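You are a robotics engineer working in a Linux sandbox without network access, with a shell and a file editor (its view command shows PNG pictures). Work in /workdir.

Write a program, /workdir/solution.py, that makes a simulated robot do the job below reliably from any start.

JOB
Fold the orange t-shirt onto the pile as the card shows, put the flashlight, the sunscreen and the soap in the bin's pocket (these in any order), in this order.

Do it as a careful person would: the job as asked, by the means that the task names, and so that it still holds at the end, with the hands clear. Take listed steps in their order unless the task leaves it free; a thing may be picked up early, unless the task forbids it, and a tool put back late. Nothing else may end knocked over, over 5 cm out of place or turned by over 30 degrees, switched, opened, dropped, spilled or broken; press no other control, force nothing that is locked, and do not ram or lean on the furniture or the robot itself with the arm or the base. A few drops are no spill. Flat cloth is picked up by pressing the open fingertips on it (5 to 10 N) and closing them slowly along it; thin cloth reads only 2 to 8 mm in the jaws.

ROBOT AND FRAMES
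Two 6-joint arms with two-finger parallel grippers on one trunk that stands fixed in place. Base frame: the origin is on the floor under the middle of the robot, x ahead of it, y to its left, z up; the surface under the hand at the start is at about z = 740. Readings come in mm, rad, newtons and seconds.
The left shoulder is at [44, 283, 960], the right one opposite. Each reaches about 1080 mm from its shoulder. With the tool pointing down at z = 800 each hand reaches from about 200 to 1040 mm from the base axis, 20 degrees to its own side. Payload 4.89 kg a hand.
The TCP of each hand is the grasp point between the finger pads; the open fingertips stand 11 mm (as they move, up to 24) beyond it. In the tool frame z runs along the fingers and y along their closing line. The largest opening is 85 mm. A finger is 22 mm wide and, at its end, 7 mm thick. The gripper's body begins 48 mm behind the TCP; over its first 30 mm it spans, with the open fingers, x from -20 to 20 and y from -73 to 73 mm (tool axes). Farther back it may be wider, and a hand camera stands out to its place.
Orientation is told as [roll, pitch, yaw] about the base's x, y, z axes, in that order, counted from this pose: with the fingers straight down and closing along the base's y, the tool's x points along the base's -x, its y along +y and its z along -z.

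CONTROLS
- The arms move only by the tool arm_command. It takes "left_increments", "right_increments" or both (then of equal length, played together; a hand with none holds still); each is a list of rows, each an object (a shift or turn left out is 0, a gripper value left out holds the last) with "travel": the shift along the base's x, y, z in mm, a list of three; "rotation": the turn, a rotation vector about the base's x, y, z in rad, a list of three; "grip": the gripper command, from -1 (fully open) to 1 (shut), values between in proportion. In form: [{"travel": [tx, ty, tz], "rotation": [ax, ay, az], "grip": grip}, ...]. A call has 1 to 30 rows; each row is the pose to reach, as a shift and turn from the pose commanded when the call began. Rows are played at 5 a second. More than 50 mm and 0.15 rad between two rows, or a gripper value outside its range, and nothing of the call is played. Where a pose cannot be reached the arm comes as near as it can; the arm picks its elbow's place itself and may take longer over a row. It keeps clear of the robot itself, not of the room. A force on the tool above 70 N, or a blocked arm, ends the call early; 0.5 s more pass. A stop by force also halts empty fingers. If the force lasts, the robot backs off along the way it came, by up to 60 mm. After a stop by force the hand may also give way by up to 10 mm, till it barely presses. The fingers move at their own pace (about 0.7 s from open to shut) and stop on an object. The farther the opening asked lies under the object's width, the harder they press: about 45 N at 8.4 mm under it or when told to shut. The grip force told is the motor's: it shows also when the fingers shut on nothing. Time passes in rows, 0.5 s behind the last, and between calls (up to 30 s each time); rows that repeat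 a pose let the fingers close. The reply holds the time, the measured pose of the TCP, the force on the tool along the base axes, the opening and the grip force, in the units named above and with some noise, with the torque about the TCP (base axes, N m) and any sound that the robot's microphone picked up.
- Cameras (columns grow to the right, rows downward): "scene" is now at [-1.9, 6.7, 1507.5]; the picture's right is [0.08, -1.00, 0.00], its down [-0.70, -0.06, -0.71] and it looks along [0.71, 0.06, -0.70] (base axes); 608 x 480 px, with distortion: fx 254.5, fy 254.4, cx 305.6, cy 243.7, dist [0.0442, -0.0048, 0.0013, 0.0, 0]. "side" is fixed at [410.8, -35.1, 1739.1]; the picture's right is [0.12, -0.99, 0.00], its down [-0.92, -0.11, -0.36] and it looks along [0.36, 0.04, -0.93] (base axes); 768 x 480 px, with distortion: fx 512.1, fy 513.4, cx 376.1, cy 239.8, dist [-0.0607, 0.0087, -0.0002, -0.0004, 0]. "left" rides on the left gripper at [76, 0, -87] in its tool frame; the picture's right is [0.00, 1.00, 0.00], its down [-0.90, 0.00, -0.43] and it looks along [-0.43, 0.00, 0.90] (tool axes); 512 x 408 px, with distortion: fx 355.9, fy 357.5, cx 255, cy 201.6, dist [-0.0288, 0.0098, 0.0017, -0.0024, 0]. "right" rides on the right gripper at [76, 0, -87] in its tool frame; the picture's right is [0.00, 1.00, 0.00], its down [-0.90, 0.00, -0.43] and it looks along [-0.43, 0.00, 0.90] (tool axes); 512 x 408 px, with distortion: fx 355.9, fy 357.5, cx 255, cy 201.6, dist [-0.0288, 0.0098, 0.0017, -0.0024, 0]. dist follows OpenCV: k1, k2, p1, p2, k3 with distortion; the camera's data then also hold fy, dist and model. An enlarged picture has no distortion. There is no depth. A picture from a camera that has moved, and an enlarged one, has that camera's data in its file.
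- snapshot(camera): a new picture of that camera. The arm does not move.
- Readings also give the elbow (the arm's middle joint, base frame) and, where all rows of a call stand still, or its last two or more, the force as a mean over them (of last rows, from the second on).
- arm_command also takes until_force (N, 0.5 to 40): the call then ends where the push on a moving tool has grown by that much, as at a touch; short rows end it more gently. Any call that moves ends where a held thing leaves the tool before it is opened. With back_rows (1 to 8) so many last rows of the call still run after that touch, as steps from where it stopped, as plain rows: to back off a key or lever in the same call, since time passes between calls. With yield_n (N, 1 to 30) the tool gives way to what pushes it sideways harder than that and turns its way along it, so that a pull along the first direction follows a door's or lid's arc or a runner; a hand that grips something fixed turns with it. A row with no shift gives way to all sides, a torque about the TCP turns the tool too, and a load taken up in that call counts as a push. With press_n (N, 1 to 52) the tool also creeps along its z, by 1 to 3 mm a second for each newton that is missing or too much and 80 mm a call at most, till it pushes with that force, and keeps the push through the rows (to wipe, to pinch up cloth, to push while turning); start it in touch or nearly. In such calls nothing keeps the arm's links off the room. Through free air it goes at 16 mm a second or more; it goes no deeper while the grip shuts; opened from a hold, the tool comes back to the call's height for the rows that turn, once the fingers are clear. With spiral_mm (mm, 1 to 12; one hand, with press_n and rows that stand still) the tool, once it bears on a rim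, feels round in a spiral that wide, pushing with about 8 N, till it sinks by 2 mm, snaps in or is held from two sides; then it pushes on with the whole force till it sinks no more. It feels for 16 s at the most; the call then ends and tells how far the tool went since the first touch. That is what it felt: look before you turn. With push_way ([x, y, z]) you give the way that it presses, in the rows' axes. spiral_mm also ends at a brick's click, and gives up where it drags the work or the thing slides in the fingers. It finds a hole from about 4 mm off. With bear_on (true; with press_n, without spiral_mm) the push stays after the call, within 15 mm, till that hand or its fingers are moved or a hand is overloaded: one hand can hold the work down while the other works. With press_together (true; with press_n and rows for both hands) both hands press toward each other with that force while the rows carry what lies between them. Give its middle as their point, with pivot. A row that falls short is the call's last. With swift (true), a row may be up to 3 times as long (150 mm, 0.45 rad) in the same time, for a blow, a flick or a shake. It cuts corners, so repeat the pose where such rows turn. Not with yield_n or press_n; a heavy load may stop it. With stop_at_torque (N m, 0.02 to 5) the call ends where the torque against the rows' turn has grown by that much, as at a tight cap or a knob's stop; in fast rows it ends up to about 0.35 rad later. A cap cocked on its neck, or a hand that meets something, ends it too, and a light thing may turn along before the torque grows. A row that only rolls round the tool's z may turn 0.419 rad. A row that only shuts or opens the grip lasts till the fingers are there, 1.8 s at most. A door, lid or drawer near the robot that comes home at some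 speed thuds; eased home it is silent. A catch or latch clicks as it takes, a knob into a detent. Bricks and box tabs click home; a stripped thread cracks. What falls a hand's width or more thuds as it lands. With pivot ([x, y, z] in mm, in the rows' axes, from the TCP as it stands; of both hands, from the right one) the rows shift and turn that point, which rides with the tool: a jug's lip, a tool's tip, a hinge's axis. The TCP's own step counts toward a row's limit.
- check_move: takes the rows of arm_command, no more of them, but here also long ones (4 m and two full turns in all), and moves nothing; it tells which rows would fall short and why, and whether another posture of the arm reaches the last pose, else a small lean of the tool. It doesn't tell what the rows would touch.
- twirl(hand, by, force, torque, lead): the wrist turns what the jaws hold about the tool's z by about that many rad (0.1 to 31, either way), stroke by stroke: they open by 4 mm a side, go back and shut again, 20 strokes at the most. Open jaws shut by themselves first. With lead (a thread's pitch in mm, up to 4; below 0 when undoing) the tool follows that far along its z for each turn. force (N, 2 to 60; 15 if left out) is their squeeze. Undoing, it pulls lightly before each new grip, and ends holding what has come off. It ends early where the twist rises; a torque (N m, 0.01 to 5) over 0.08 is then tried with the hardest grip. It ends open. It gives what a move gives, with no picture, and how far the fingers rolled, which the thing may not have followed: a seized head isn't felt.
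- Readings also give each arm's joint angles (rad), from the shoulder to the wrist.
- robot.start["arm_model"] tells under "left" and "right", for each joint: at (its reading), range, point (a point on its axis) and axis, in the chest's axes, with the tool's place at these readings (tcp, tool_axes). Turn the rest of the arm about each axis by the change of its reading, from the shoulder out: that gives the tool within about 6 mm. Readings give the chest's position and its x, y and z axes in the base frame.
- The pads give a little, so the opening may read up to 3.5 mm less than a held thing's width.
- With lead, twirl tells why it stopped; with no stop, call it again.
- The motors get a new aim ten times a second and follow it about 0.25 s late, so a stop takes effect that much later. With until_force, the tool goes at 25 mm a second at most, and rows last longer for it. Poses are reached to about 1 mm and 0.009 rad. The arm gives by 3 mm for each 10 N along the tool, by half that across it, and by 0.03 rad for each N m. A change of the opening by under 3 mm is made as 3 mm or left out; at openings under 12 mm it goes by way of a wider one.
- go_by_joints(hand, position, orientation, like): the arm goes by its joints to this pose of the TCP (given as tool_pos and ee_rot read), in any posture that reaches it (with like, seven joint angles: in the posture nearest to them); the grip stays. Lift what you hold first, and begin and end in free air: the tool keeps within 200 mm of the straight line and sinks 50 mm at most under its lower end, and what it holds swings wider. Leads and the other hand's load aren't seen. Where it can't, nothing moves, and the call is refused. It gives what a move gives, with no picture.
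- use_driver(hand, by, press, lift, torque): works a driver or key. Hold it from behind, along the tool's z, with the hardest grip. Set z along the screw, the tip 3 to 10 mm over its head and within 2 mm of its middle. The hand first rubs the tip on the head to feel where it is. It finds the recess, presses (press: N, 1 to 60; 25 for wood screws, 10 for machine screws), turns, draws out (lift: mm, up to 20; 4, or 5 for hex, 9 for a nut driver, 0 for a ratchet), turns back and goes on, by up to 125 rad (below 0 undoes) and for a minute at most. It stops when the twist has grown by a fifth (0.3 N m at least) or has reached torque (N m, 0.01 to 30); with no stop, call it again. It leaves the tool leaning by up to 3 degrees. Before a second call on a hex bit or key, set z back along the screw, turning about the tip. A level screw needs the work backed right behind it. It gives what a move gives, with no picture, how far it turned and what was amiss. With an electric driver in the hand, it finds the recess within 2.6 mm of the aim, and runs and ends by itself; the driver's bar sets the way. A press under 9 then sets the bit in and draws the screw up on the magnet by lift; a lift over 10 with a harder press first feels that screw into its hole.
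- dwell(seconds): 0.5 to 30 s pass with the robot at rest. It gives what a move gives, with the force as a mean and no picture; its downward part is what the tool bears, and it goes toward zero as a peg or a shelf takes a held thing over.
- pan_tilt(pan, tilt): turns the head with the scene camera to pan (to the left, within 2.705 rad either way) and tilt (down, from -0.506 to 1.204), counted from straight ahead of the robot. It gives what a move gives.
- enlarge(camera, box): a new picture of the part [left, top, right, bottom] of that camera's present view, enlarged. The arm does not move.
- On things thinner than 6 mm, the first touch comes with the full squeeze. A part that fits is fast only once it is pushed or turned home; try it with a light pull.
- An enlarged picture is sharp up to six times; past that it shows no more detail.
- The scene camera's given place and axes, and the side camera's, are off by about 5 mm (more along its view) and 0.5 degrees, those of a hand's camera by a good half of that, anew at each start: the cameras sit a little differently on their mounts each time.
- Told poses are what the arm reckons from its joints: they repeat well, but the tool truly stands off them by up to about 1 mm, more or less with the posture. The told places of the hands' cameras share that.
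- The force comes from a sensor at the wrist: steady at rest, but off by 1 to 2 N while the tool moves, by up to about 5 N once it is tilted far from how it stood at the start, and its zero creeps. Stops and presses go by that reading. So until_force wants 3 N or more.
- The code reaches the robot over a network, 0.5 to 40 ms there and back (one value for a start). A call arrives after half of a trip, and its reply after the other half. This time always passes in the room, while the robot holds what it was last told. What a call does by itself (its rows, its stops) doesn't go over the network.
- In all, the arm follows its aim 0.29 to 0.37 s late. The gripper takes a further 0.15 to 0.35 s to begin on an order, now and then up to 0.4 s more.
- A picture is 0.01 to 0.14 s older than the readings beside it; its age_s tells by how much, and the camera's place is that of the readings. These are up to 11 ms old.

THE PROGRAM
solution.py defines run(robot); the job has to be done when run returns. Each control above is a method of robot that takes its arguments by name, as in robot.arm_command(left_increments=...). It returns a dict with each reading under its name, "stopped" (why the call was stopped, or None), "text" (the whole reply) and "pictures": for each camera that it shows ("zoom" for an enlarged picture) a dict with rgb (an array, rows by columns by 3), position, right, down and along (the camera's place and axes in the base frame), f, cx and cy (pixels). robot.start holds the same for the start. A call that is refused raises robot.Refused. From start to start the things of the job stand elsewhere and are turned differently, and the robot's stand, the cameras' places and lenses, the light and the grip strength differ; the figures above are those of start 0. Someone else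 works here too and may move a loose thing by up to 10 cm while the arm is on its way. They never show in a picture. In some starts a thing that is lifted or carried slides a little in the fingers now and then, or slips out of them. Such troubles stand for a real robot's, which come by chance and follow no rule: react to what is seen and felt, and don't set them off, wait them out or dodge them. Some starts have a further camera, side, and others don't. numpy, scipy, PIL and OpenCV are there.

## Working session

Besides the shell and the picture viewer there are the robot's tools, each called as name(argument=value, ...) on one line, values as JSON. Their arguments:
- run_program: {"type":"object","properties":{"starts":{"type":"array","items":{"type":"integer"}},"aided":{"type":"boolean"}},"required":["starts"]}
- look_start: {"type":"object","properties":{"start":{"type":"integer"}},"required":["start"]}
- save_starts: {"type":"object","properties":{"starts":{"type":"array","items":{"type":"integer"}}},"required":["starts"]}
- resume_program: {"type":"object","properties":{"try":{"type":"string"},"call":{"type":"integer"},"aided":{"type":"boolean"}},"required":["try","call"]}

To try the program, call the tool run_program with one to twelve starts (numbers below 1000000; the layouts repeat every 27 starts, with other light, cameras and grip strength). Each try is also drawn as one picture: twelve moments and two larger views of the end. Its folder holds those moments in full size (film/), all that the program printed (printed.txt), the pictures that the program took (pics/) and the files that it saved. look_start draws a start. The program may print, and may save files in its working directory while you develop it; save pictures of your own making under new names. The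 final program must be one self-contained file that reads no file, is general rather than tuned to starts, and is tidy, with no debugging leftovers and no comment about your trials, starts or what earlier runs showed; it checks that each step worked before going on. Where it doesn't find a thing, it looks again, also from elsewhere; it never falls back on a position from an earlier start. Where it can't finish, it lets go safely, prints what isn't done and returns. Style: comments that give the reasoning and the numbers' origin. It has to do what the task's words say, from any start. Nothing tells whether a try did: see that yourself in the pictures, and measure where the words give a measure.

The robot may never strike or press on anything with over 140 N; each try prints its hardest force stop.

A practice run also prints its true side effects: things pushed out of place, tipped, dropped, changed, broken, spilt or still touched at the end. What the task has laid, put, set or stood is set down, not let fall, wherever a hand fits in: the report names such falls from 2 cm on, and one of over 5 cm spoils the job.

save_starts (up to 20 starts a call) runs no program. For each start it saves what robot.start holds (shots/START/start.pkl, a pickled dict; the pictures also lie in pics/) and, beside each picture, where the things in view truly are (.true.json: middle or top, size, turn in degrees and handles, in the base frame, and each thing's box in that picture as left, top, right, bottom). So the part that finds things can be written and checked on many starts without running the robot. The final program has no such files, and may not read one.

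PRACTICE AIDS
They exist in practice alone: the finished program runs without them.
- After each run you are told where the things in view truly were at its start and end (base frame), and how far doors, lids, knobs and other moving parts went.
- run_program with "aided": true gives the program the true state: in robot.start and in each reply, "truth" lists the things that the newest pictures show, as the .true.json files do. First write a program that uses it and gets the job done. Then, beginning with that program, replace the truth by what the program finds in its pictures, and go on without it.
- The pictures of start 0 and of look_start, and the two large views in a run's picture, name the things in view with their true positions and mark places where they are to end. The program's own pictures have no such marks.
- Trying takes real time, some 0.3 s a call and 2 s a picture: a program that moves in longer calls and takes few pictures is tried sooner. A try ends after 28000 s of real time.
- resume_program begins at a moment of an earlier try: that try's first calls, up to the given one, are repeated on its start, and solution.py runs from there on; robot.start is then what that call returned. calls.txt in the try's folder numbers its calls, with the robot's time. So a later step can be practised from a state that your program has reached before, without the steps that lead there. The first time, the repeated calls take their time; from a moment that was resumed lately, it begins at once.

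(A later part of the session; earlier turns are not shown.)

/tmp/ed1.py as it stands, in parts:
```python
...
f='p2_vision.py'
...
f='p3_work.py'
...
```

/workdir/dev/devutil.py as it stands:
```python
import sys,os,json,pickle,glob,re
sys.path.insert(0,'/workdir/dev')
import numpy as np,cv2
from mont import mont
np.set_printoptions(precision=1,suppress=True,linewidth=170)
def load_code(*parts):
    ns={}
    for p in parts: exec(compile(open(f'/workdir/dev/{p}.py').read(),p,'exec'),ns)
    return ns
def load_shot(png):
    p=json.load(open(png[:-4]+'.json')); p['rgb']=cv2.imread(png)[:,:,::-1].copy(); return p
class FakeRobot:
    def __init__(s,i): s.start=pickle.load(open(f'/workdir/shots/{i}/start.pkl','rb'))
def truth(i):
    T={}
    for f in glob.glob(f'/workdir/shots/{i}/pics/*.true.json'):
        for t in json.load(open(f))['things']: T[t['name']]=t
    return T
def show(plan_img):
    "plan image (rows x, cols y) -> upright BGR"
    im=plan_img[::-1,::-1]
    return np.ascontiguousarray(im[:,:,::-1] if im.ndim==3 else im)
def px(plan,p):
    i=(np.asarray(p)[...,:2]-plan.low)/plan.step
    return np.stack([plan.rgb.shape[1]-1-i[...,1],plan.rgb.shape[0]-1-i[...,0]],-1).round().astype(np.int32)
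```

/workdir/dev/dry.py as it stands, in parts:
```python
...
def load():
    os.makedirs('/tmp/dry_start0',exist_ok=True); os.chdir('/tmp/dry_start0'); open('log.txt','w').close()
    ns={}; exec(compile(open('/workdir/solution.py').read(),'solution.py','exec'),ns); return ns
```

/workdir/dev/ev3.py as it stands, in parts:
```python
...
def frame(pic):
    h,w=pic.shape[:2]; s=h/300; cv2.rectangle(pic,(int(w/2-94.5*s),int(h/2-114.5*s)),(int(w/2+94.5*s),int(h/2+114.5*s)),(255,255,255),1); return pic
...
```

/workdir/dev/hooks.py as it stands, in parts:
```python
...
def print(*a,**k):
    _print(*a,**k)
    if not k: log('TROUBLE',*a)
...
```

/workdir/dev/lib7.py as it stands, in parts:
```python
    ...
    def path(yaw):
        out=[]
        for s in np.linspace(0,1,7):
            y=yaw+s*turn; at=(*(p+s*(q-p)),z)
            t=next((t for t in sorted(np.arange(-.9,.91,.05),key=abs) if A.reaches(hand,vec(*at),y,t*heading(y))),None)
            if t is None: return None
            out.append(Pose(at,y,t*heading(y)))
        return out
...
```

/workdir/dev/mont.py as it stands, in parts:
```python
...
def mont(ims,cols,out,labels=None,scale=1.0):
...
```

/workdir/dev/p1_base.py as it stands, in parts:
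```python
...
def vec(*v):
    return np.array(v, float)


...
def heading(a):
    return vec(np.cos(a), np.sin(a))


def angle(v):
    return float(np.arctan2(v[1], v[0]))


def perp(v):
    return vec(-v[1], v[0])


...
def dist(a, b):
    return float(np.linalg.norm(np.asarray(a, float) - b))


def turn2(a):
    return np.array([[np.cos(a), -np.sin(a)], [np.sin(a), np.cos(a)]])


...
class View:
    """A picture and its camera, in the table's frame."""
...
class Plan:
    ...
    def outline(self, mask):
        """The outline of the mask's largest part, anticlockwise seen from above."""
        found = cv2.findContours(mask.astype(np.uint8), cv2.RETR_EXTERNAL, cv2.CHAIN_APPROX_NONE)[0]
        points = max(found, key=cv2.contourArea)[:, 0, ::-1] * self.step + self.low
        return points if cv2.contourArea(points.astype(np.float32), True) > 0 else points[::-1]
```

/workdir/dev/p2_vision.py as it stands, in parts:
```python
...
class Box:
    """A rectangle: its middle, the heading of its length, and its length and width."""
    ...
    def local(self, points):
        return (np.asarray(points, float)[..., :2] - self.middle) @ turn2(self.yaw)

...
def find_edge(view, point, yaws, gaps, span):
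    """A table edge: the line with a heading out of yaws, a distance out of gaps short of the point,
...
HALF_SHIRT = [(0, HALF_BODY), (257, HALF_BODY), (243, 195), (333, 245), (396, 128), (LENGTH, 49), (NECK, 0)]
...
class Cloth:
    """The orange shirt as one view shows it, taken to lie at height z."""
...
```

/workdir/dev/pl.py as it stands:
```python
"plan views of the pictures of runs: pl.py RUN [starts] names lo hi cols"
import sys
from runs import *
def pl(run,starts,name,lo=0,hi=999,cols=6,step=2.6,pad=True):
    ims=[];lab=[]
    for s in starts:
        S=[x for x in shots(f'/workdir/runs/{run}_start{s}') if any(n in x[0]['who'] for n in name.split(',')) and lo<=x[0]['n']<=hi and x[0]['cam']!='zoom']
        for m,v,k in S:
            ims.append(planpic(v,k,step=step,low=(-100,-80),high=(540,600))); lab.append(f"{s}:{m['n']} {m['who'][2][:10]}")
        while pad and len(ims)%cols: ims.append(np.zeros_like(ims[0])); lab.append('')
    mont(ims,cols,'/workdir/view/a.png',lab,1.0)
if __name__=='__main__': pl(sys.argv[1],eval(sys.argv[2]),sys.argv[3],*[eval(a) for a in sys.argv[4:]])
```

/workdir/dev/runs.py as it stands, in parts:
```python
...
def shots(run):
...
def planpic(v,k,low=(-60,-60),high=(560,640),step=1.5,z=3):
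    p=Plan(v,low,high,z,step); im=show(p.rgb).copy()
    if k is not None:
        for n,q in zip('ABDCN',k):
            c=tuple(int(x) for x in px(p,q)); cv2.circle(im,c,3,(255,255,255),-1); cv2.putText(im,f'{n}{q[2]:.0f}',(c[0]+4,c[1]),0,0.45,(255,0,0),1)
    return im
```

```bash
cd /workdir/dev; cat runs.py | head -50; sed -n 84,93p ../runs/026_start28/log.txt | cut -c1-220; cat > eg.py <<'EOF'
"the table's edge as each left-hand view shows it"
from ev3 import *
import glob
for run in sys.argv[1].split(','):
    for d in sorted(glob.glob(f'/workdir/runs/{run}_start*'),key=lambda d:int(d.split('start')[1])):
        S=shots(d); o=[]
        for m,v,k in S:
            if m['cam']=='left' and m['who'][1]=='look' and m['who'][2] in('spread','find_body','overhang','fold_in_half') and len(o)<7:
                y,g,sc=find_edge(v,vec(200,250),np.radians(np.arange(-1,1.1,0.25)),np.arange(160,240,1.0),(-250,250)); o.append('%s %.0f(%.1f)'%(m['who'][2][:3],200-g-np.tan(y)*-120,sc))
        print(d[14:],*o)
EOF
python3 eg.py 026
```

```text
from devutil import *
ns=load_code('p1_base','p2_vision'); globals().update(ns)
class FA:
    def __init__(s,m): s.origin=np.array(m['origin']); s.turn=turn3(m['yaw'])
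    def from_base(s,p): return s.turn.T@(np.asarray(p,float)-s.origin)
def shots(run):
    "list of (meta, View, keys) for the pictures of a run"
    metas=[json.loads(l) for l in open(run+'/meta.jsonl')]
    files=[f for f in sorted(glob.glob(run+'/pics/*.png')) if not os.path.basename(f).startswith('000')]
    out=[]
    for m,f in zip(metas,files):
        fa=FA(m); v=View(load_shot(f),fa); v.file=f; v.fa=fa
        t=[t for t in m['truth'] if t['name']=='orange t-shirt']
        k=np.array([fa.from_base(p) for p in t[0]['own_corners']+[t[0]['neck']]]) if t else None
        out.append((m,v,k))
    return out
def planpic(v,k,low=(-60,-60),high=(560,640),step=1.5,z=3):
    p=Plan(v,low,high,z,step); im=show(p.rgb).copy()
    if k is not None:
        for n,q in zip('ABDCN',k):
            c=tuple(int(x) for x in px(p,q)); cv2.circle(im,c,3,(255,255,255),-1); cv2.putText(im,f'{n}{q[2]:.0f}',(c[0]+4,c[1]),0,0.45,(255,0,0),1)
    return im
[59] arm_ slide<<genexpr><<genexpr> real=1311 t=124.8 L[109. 130.  29.] y0.0 l0.00 F[-0.8  0.6 -0.5] w85.2
[60] arm_ travel<travel<look real=1318 t=126.7 L[ 15. 130. 478.] y0.0 l0.05 F[-1.   0.2 -0.3] w85.2
[61] snap picture<look<overhang real=1319 t=126.7
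   TRUTH [[-24.0, 105.0, -18.0], [-36.0, 159.0, -9.0], [270.0, 104.0, 27.0], [307.0, 86.0, 10.0], [380.0, 162.0, 2.0]] 0.49 47.0
  box [185. 129.] 0.0 [434. 186.]
[62] arm_ travel<travel<bite real=1321 t=128.9 L[-26. 163.  95.] y1.0 l0.77 F[-1.1 -0.5 -0.1] w85.2 R[-26.  85.  95.] y-1.0 l0.76 F[-1.9  0.7  1.4] w85.2
[63] arm_ bite<fold_in_half<fold_shirt real=1341 t=132.4 L[ -6. 176. -13.] y0.8 l1.08 F[  5.4 -14.  -67.7] w36.4 R[ -7.  73. -13.] y-0.8 l1.09 F[ 10.2  21.8 -49.9] w35.6
[64] arm_ bite<fold_in_half<fold_shirt real=1352 t=133.3 L[ -6. 176. -13.] y0.8 l1.08 F[  5.4 -13.7 -67.6] w36.4 R[ -7.  73. -13.] y-0.8 l1.09 F[ 10.1  21.8 -49.2] w35.6
[65] arm_ carry<fold_in_half<fold_shirt real=1360 t=134.1 L[ -7. 177. -14.] y0.8 l1.08 F[  3.5   2.6 -10. ] w34.8 R[ -7.  73. -14.] y-0.8 l1.10 F[ 4.6  3.1 -2.4] w34.8 STOP stopped in row 2 (left hand): the force on the 
TROUBLE the move was stopped: stopped in row 2 (left hand): the force on the tool passed its limit at 91 N (the readings are from after the stop); the commanded pose is now the measured one
026_start27 spr 1(0.5) fin 2(0.6) fin 2(0.5) fin 1(0.5) ove 0(0.2) fol 23(0.0) ove -5(0.2)
026_start28 spr 2(0.6) fin 3(0.6) fin 3(0.6) fin 2(0.6) ove 1(0.2) spr 2(0.6) spr 2(0.5)
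026_start29 spr 2(0.4) fin 2(0.5) fin 2(0.5) fin 2(0.4) ove 0(0.2) fol 37(0.0) ove -6(0.2)
026_start30 spr -1(0.4) fin 1(0.5) fin -1(0.4) fin -1(0.4) ove -1(0.2) fol 38(0.0) ove -7(0.1)
026_start32 spr 0(0.4) fin 1(0.5) fin 0(0.5) fin 0(0.5) ove -1(0.2) fol 200(0.0) ove -6(0.2)
026_start33 spr 2(0.5) fin 2(0.6) fin 2(0.6) fin 1(0.6) ove -2(0.3) fol 200(0.0) ove -7(0.2)
026_start38 spr 1(0.5) fin 3(0.6) fin 1(0.5) fin 1(0.5) ove 0(0.2) fol 200(0.0) ove -5(0.2)
026_start39 spr 1(0.5) spr 2(0.5) spr 1(0.5) spr 1(0.5) spr 3(0.5) spr 1(0.5) spr 1(0.5)
026_start41 spr 1(0.5) spr 1(0.6) fin 3(0.6) fin 2(0.5) fin 1(0.5) ove 1(0.2) fol 1(0.4)
026_start44 spr 0(0.5) fin 0(0.6) fin -2(0.6) fin 0(0.5) ove -2(0.2) fol 0(0.5) ove 1(0.2)
026_start48 spr 2(0.6) fin 2(0.6) fin 2(0.5) fin 2(0.5) ove 1(0.2) fol 2(0.4) ove -6(0.2)
026_start51 spr 1(0.5) fin 2(0.6) fin 2(0.6) fin 1(0.5) fin 2(0.5) ove 0(0.2) fol 2(0.5)
```

```bash
cd /workdir/dev; python3 pl.py 026 "[39]" spread,take_hem 0 400 9 3.2; grep -c . ../runs/026_start39/meta.jsonl; grep "TROUBLE" -B1 ../runs/026_start39/log.txt | grep -o "^\[[0-9]*\]\|TROUBLE.*" | tr '\n' ' ' | cut -c1-600
```

```text
68
[74] TROUBLE the shirt does not lie flat TROUBLE the shirt does not lie face down with its hem nearest [123] TROUBLE the right hand cannot get at the shirt TROUBLE the shirt does not lie face down with its hem nearest [171] TROUBLE the right hand cannot get at the shirt TROUBLE the shirt does not lie face down with its hem nearest [219] TROUBLE the right hand cannot get at the shirt TROUBLE the shirt does not lie face down with its hem nearest [331] TROUBLE the hem is not to be found [372] TROUBLE not done: the shirt is not folded neatly on the pile 
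```

View /workdir/view/a.png

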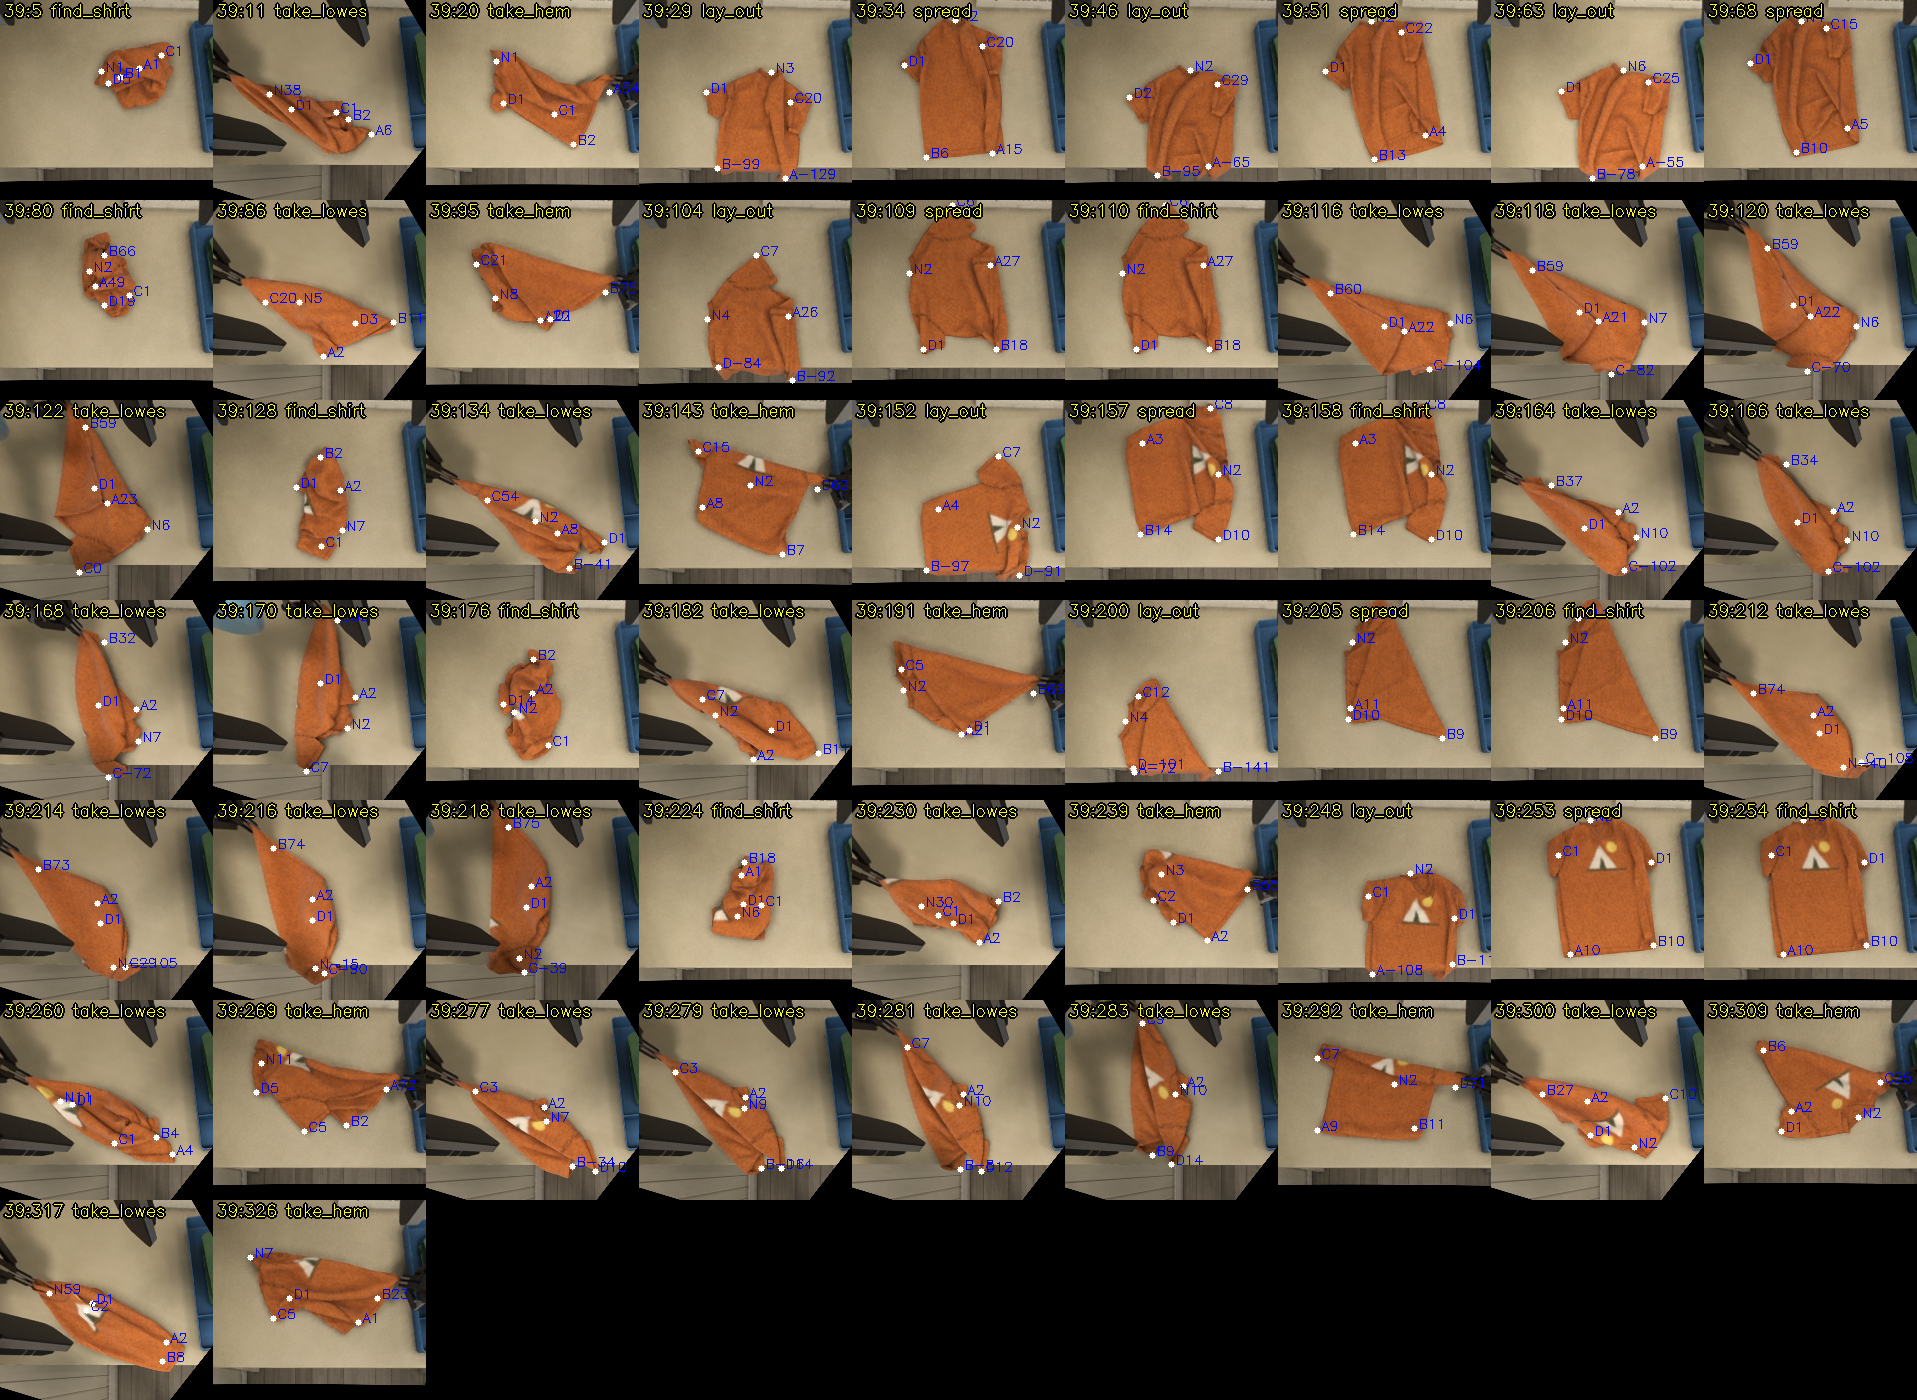

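```bash
cd /workdir/dev; cat > pl2.py <<'EOF'
"spreading pictures, one row for each call of spread"
import sys
from runs import *
def pl(run,starts,lo=0,cols=10,step=3.6):
    ims=[];lab=[]
    for s in starts:
        S=[x for x in shots(f'/workdir/runs/{run}_start{s}') if 'spread' in x[0]['who'] and lo<=x[0]['n'] and x[0]['cam']!='zoom']
        for i,(m,v,k) in enumerate(S):
            w=m['who'][2]
            if w=='lay_out' or (i and w=='find_shirt' and S[i-1][0]['n']==m['n']-1): continue
            if w=='take_lowest' and S[i-1][0]['who'][2]==w and i+1<len(S) and S[i+1][0]['who'][2]==w: continue
            ims.append(planpic(v,k,step=step,low=(-100,-80),high=(540,600))); lab.append(f"{s}:{m['n']} {w[:9]}")
        while len(ims)%cols: ims.append(np.zeros_like(ims[0])); lab.append('')
    mont(ims,cols,'/workdir/view/a.png',lab,1.0)
if __name__=='__main__': pl(sys.argv[1],*[eval(a) for a in sys.argv[2:]])
EOF
python3 pl2.py 026 "[41,44,48,27]" 100 11
```

```text
(no output)
```

View /workdir/view/a.png

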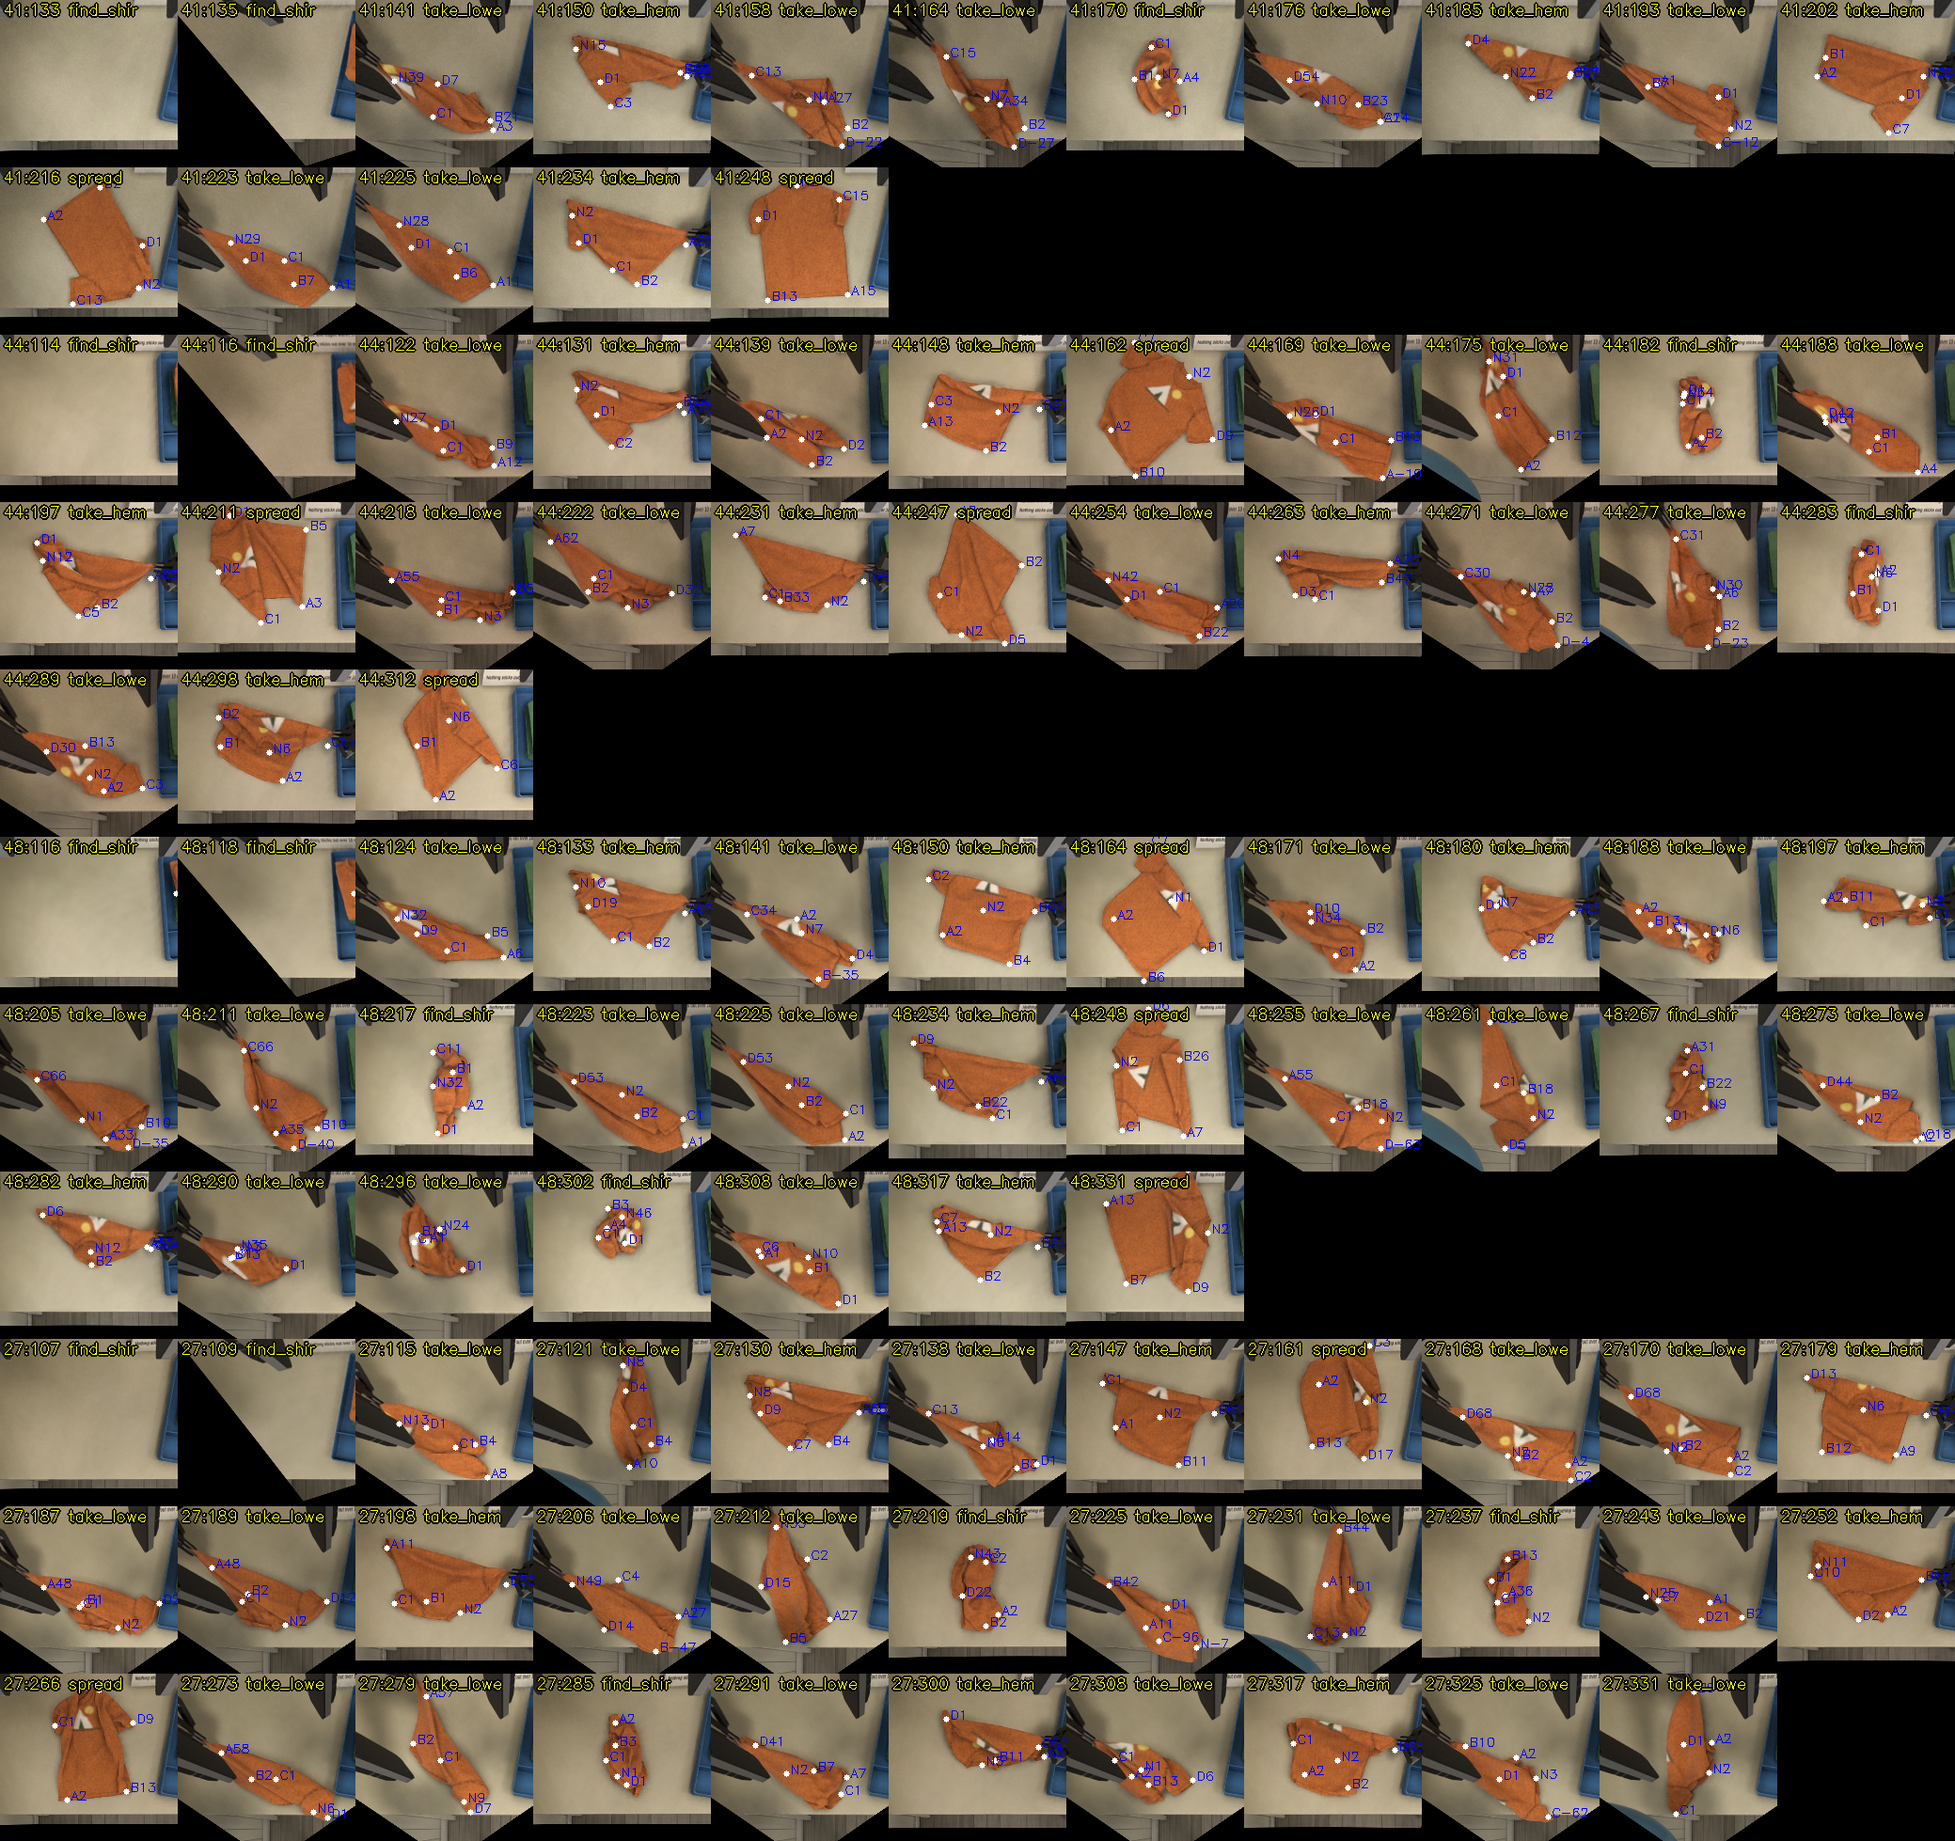

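```bash
cd /workdir/dev; cat > dg.py <<'EOF'
"collect the laid diagonals"
from runs import *
import pickle,re
D=[]
for d in sorted(glob.glob('/workdir/runs/0[12]*_start*')):
    if int(d[14:17])<16 or not os.path.exists(d+'/meta.jsonl'): continue
    M=[json.loads(l) for l in open(d+'/meta.jsonl')]
    if not any(m['who'][2:3]==['take_hem'] and m['cam']=='left' and m['open']['right']<30 for m in M): continue
    try: S=shots(d)
    except Exception as e: continue
    first=True
    for i,(m,v,k) in enumerate(S):
        if m['who'][2:3]==['take_hem'] and m['cam']=='left' and m['open']['right']<30 and k is not None:
            nxt=next((x for x in S[i+1:] if x[0]['who'][2] in('spread','take_lowest','find_shirt')),None)
            D.append(dict(run=d[14:],n=m['n'],v=v,k=k,R=np.array(m['hands']['right']),first=first,nxt=nxt and nxt[0]['who'][2],k2=nxt and nxt[2])); first=False
for x in D: x['v'].fa=None
pickle.dump([{**x,'v':x['v'].__dict__} for x in D],open('/tmp/diag.pkl','wb'))
print(len(D),sum(x['first'] for x in D))
EOF
python3 dg.py; cat > dg2.py <<'EOF'
from runs import *
import pickle
D=pickle.load(open('/tmp/diag.pkl','rb'))
for x in D:
    v=View.__new__(View); v.__dict__.update(x['v']); x['v']=v; k=x['k']
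    x['r']='ABDCN'[np.argmin(np.linalg.norm(k[:,:2]-x['R'][:2],axis=1))]
    x['l']='ABDCN'[np.argmax((k[:,:2]-x['R'][:2])@heading(1.35)-0.5*(k[:,:2]-x['R'][:2])@perp(heading(1.35)))]
    x['cls']=''.join({'A':'h','B':'h','C':'s','D':'s','N':'n'}[c] for c in x['l']+x['r'])
if __name__=='__main__':
    X=sorted([x for x in D if not x['first']],key=lambda x:x['cls'])
    import collections; print(collections.Counter(x['cls'] for x in X),collections.Counter(x['cls'] for x in D if x['first']))
    X=[x for x in X if x['cls'] in sys.argv[1].split(',')]
    mont([planpic(x['v'],x['k'],step=2.5,low=(-10,-20),high=(400,540)) for x in X],8,'/workdir/view/a.png',[f"{x['run'][1:3]}.{x['run'][9:]}:{x['n']} {x['cls']}" for x in X],1.0)
EOF
python3 dg2.py nh,sh,ss,hs,hn,hh,ns,sn,nn
```

```text
217 84
Counter({'nh': 45, 'ss': 31, 'hs': 28, 'sh': 17, 'hn': 10, 'hh': 1, 'sn': 1}) Counter({'nh': 84})
```

View /workdir/view/a.png

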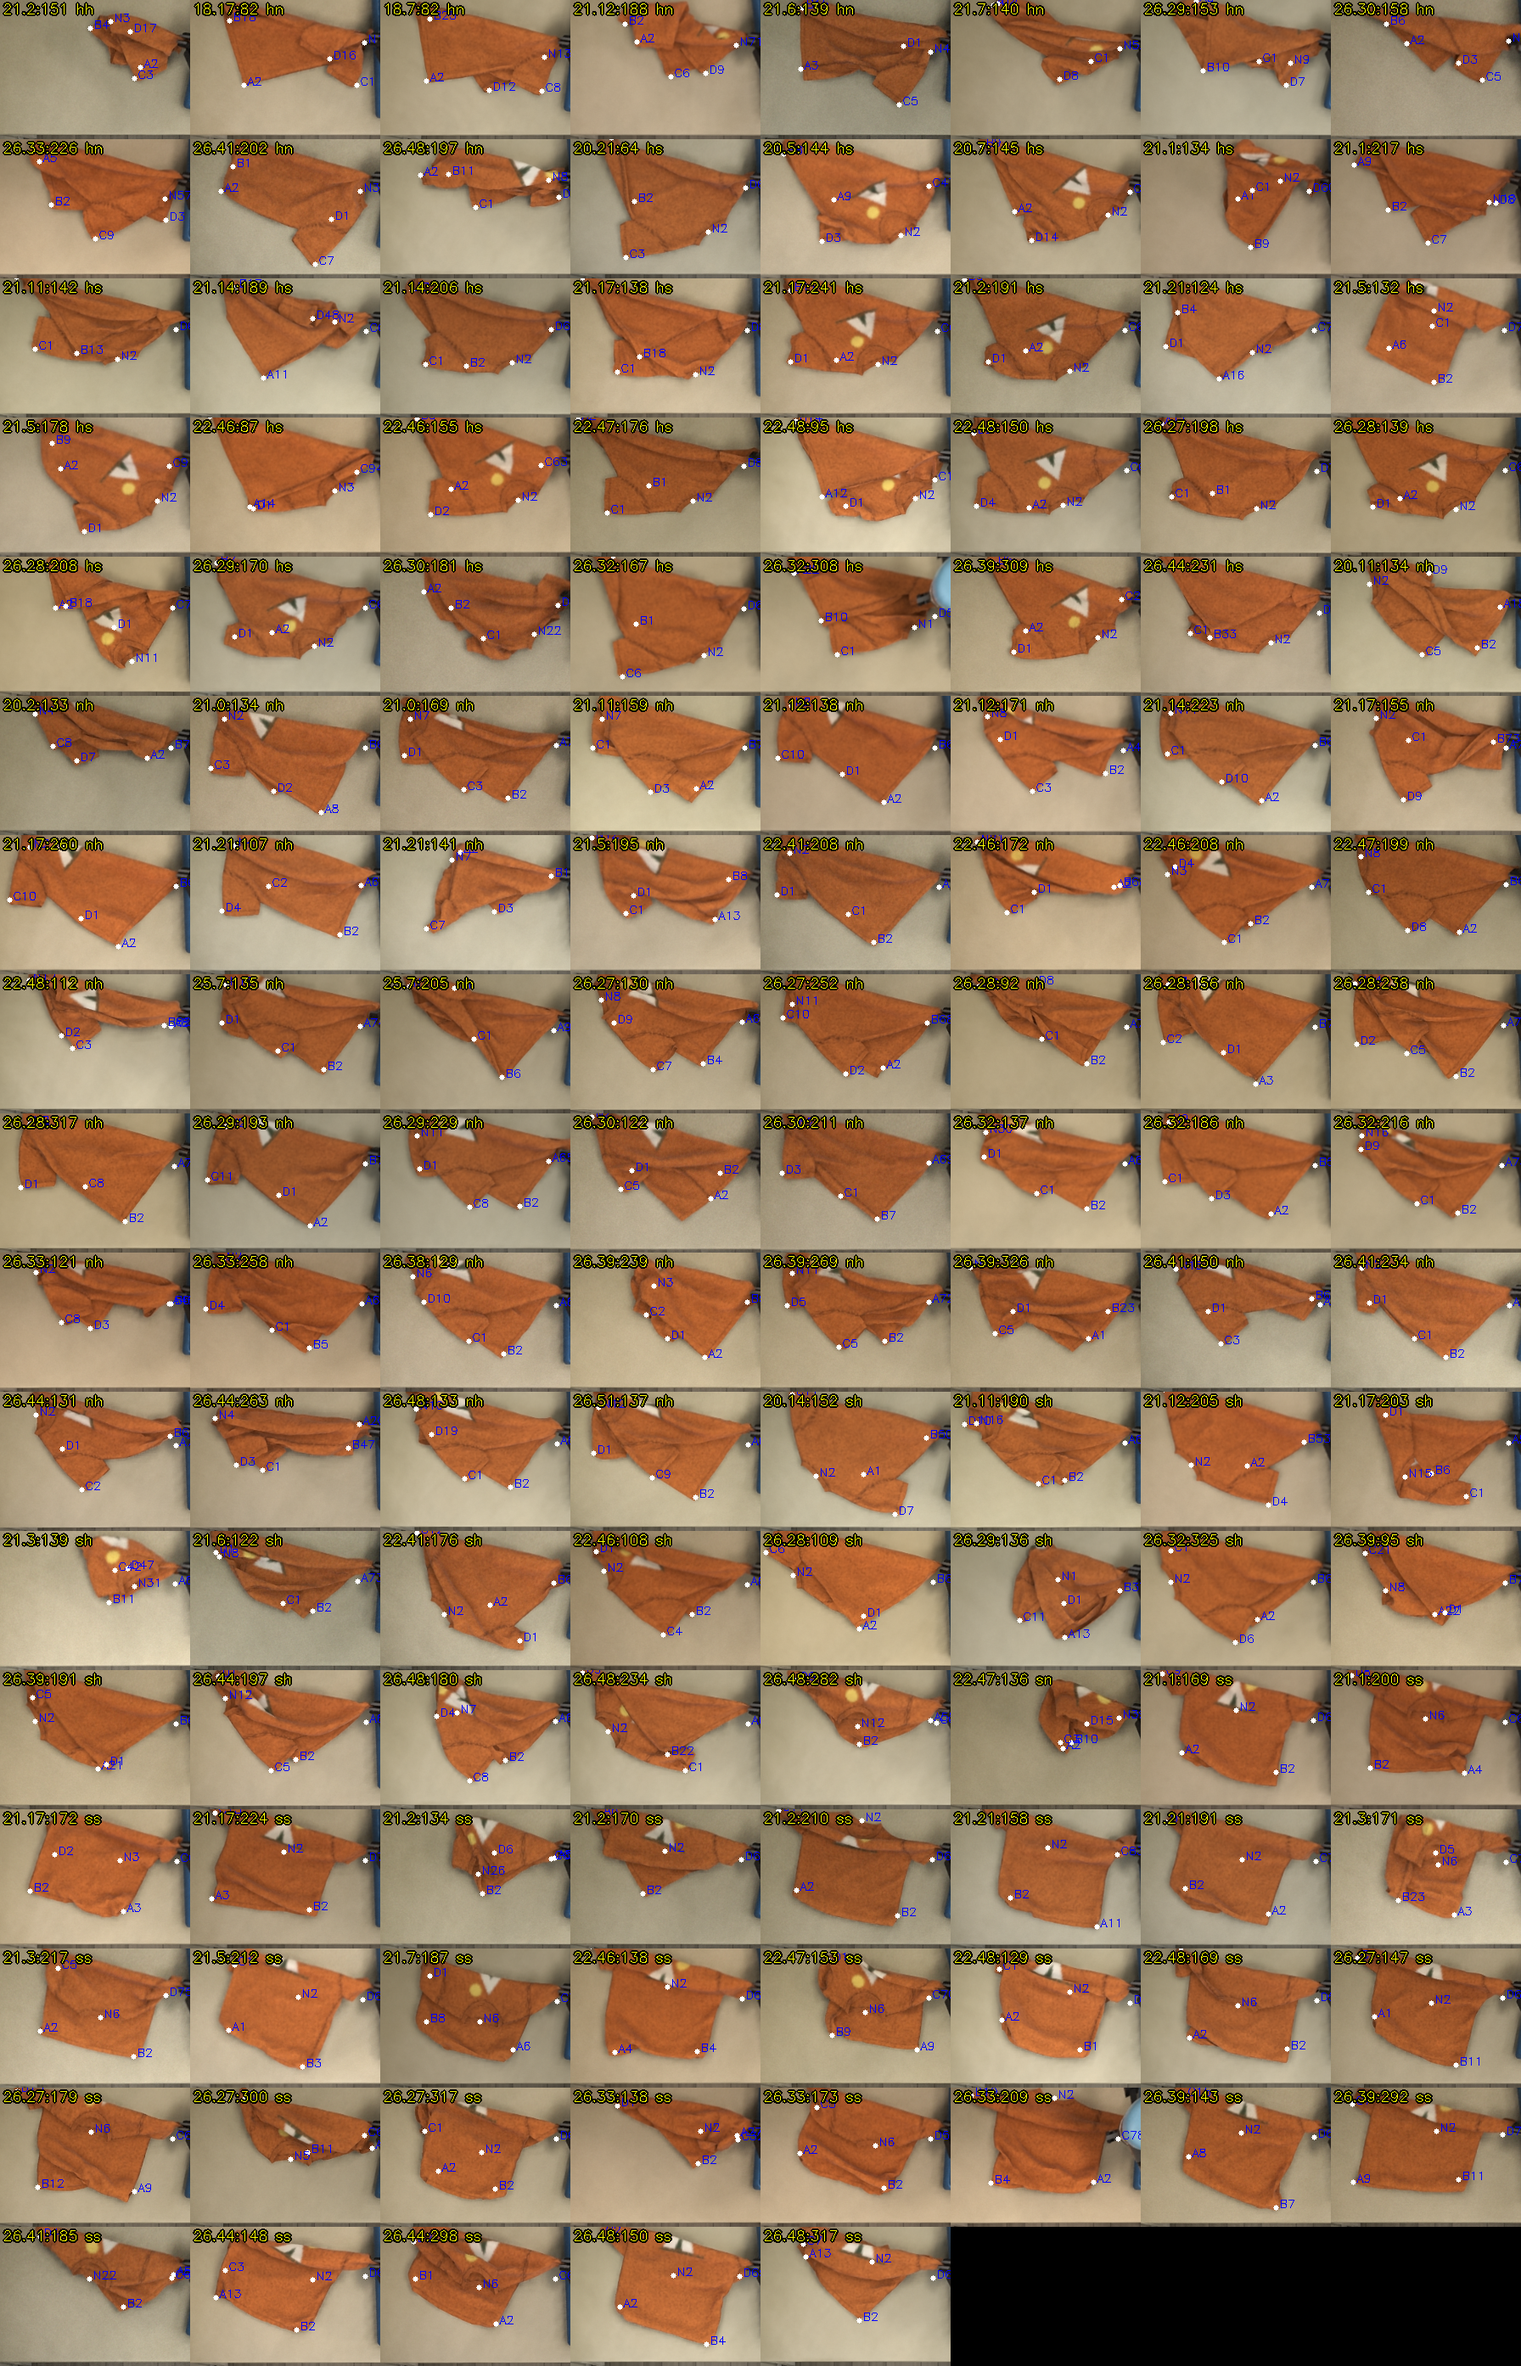

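```bash
cd /workdir/dev; cat > dg3.py <<'EOF'
from dg2 import *
import collections
OUT=np.array(HALF_SHIRT+[(a,-b) for a,b in HALF_SHIRT[-2::-1]],float)
img=np.zeros((500,600),np.uint8); cv2.fillPoly(img,[(OUT+(0,300))[:,::-1].astype(np.int32)],1)
FLAT=np.argwhere(img[::5,::5])*5.0-(0,300)
HEM,SLV=vec(5,-147),vec(325,235)
HOLDS={'nh':[(HEM,vec(420,y)) for y in(80,20)]+[(HEM,vec(340,60))],'sh':[(HEM,SLV),(HEM,vec(375,160))],'ss':[(SLV*(1,-1),SLV),(SLV*(1,-1),vec(255,195)),(vec(255,-195),SLV)]}
HOLDS['hn']=[(b,a) for a,b in HOLDS['nh'][:2]]; HOLDS['hs']=[(b,a) for a,b in HOLDS['sh']]
def classify(cloth,frame,z=None):
    L=frame.local(cloth.points); L=L[L[:,0]>40]
    end=L[:,0].max()
    def grid(p):
        g=np.zeros((70,50),bool); i=((p+(50,100))//10).astype(int).clip(0,(69,49)); g[i[:,0],i[:,1]]=1; g[:9]=0; return g
    seen=grid(L); fits=[]
    for c,H in HOLDS.items():
        for a,b in H:
            fl=Box(a,angle(b-a)); P=fl.local(FLAT); P[:,1]=abs(P[:,1]); span=dist(a,b)
            for k in (0.6,0.7,0.8,0.9,1.0):
              for s in (0.9,1.0,1.1):
                for tilt in(-0.1,0,0.1):
                  for off in(-30,-10,10):
                    f=lambda p:(p*(s*end/max(span,P[:,0].max()),k))@turn2(tilt).T+(0,off)
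                    g=grid(f(P)); fits.append(((g&seen).sum()/(g|seen).sum(),c,k,s,tilt,off))
    best={}
    for f in fits:
        if f[0]>best.get(f[1],(0,))[0]: best[f[1]]=f
    return best
if __name__=='__main__':
    C=collections.Counter(); R=[]
    for x in D:
        if x['first'] and len(R)%1==0 and hash(x['run'])%3: continue
        c=Cloth(x['v']); b=classify(c,Box(x['R'][:2],1.35)); t=sorted(b.values())[::-1]
        C[x['cls']+('1' if x['first'] else ''),t[0][1]]+=1; R.append(t[0])
    for k in sorted(C): print(k,C[k],end='; ')
    print(np.median([r[0] for r in R]))
    for i in range(2,6): print(collections.Counter(r[i] for r in R))
EOF
time python3 dg3.py
```

```text
('hh', 'hs') 1; ('hn', 'hn') 5; ('hn', 'nh') 5; ('hs', 'hs') 20; ('hs', 'nh') 3; ('hs', 'sh') 3; ('hs', 'ss') 2; ('nh', 'hn') 12; ('nh', 'hs') 4; ('nh', 'nh') 23; ('nh', 'sh') 6; ('nh1', 'nh') 24; ('sh', 'hn') 1; ('sh', 'hs') 4; ('sh', 'nh') 3; ('sh', 'sh') 7; ('sh', 'ss') 2; ('sn', 'hn') 1; ('ss', 'hn') 3; ('ss', 'hs') 3; ('ss', 'nh') 5; ('ss', 'sh') 4; ('ss', 'ss') 16; 0.8384146341463414
Counter({0.9: 76, 0.8: 29, 1.0: 28, 0.6: 16, 0.7: 8})
Counter({1.0: 102, 0.9: 30, 1.1: 25})
Counter({-0.1: 138, 0: 19})
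Counter({-30: 148, -10: 8, 10: 1})
real	1m11.362s
user	1m10.851s
sys	0m0.903s
```

```bash
cd /workdir/dev; cat > dg4.py <<'EOF'
from dg2 import *
import collections,pickle
def prep():
  for x in D:
    c=Cloth(x['v']); x['o']=c.outline; x['print']=c.print if c.print_shows else None; x['area']=c.area; x['npr']=len(c.print)*4; x['pr']=c.print
    f=Box(x['R'][:2],1.35); L=f.local(c.outline); e=c.outline[np.argmax(L[:,0]-0.5*L[:,1])]
    x['f']=Box(x['R'][:2],angle(e-x['R'][:2])); x['len']=dist(e,x['R'][:2]); x['L']=x['f'].local(c.outline); x['K']=x['f'].local(x['k']); x.pop('v')
  pickle.dump(D,open('/tmp/diag2.pkl','wb'))
prep()
import matplotlib; matplotlib.use('Agg'); import matplotlib.pyplot as plt
fig,ax=plt.subplots(2,3,figsize=(16,7.5))
for a,c in zip(ax.ravel(),('nh1','nh','sh','hs','hn','ss')):
    for x in D:
        if x['cls']+('1' if x['first'] else '')!=c: continue
        a.plot(x['L'][:,0],x['L'][:,1],'k',lw=.4,alpha=.5)
        for n,q in zip('ABDCN',x['K']): a.plot(*q,'.',c={'A':'r','B':'r','C':'b','D':'b','N':'g'}[n])
        if x['print'] is not None: a.plot(*x['f'].local(x['print'].mean(0)),'y*')
    a.set_title(c); a.set_xlim(560,-30); a.set_ylim(320,-90); a.set_aspect(1)
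plt.tight_layout(); plt.savefig('/workdir/view/a.png',dpi=95)
EOF
python3 dg4.py
```

```text
Traceback (most recent call last):
  File "/workdir/dev/dg4.py", line 9, in <module>
    prep()
    ~~~~^^
  File "/workdir/dev/dg4.py", line 8, in prep
    pickle.dump(D,open('/tmp/diag2.pkl','wb'))
    ~~~~~~~~~~~^^^^^^^^^^^^^^^^^^^^^^^^^^^^^^^
_pickle.PicklingError: Can't pickle <class 'Box'>: attribute lookup Box on builtins failed
```

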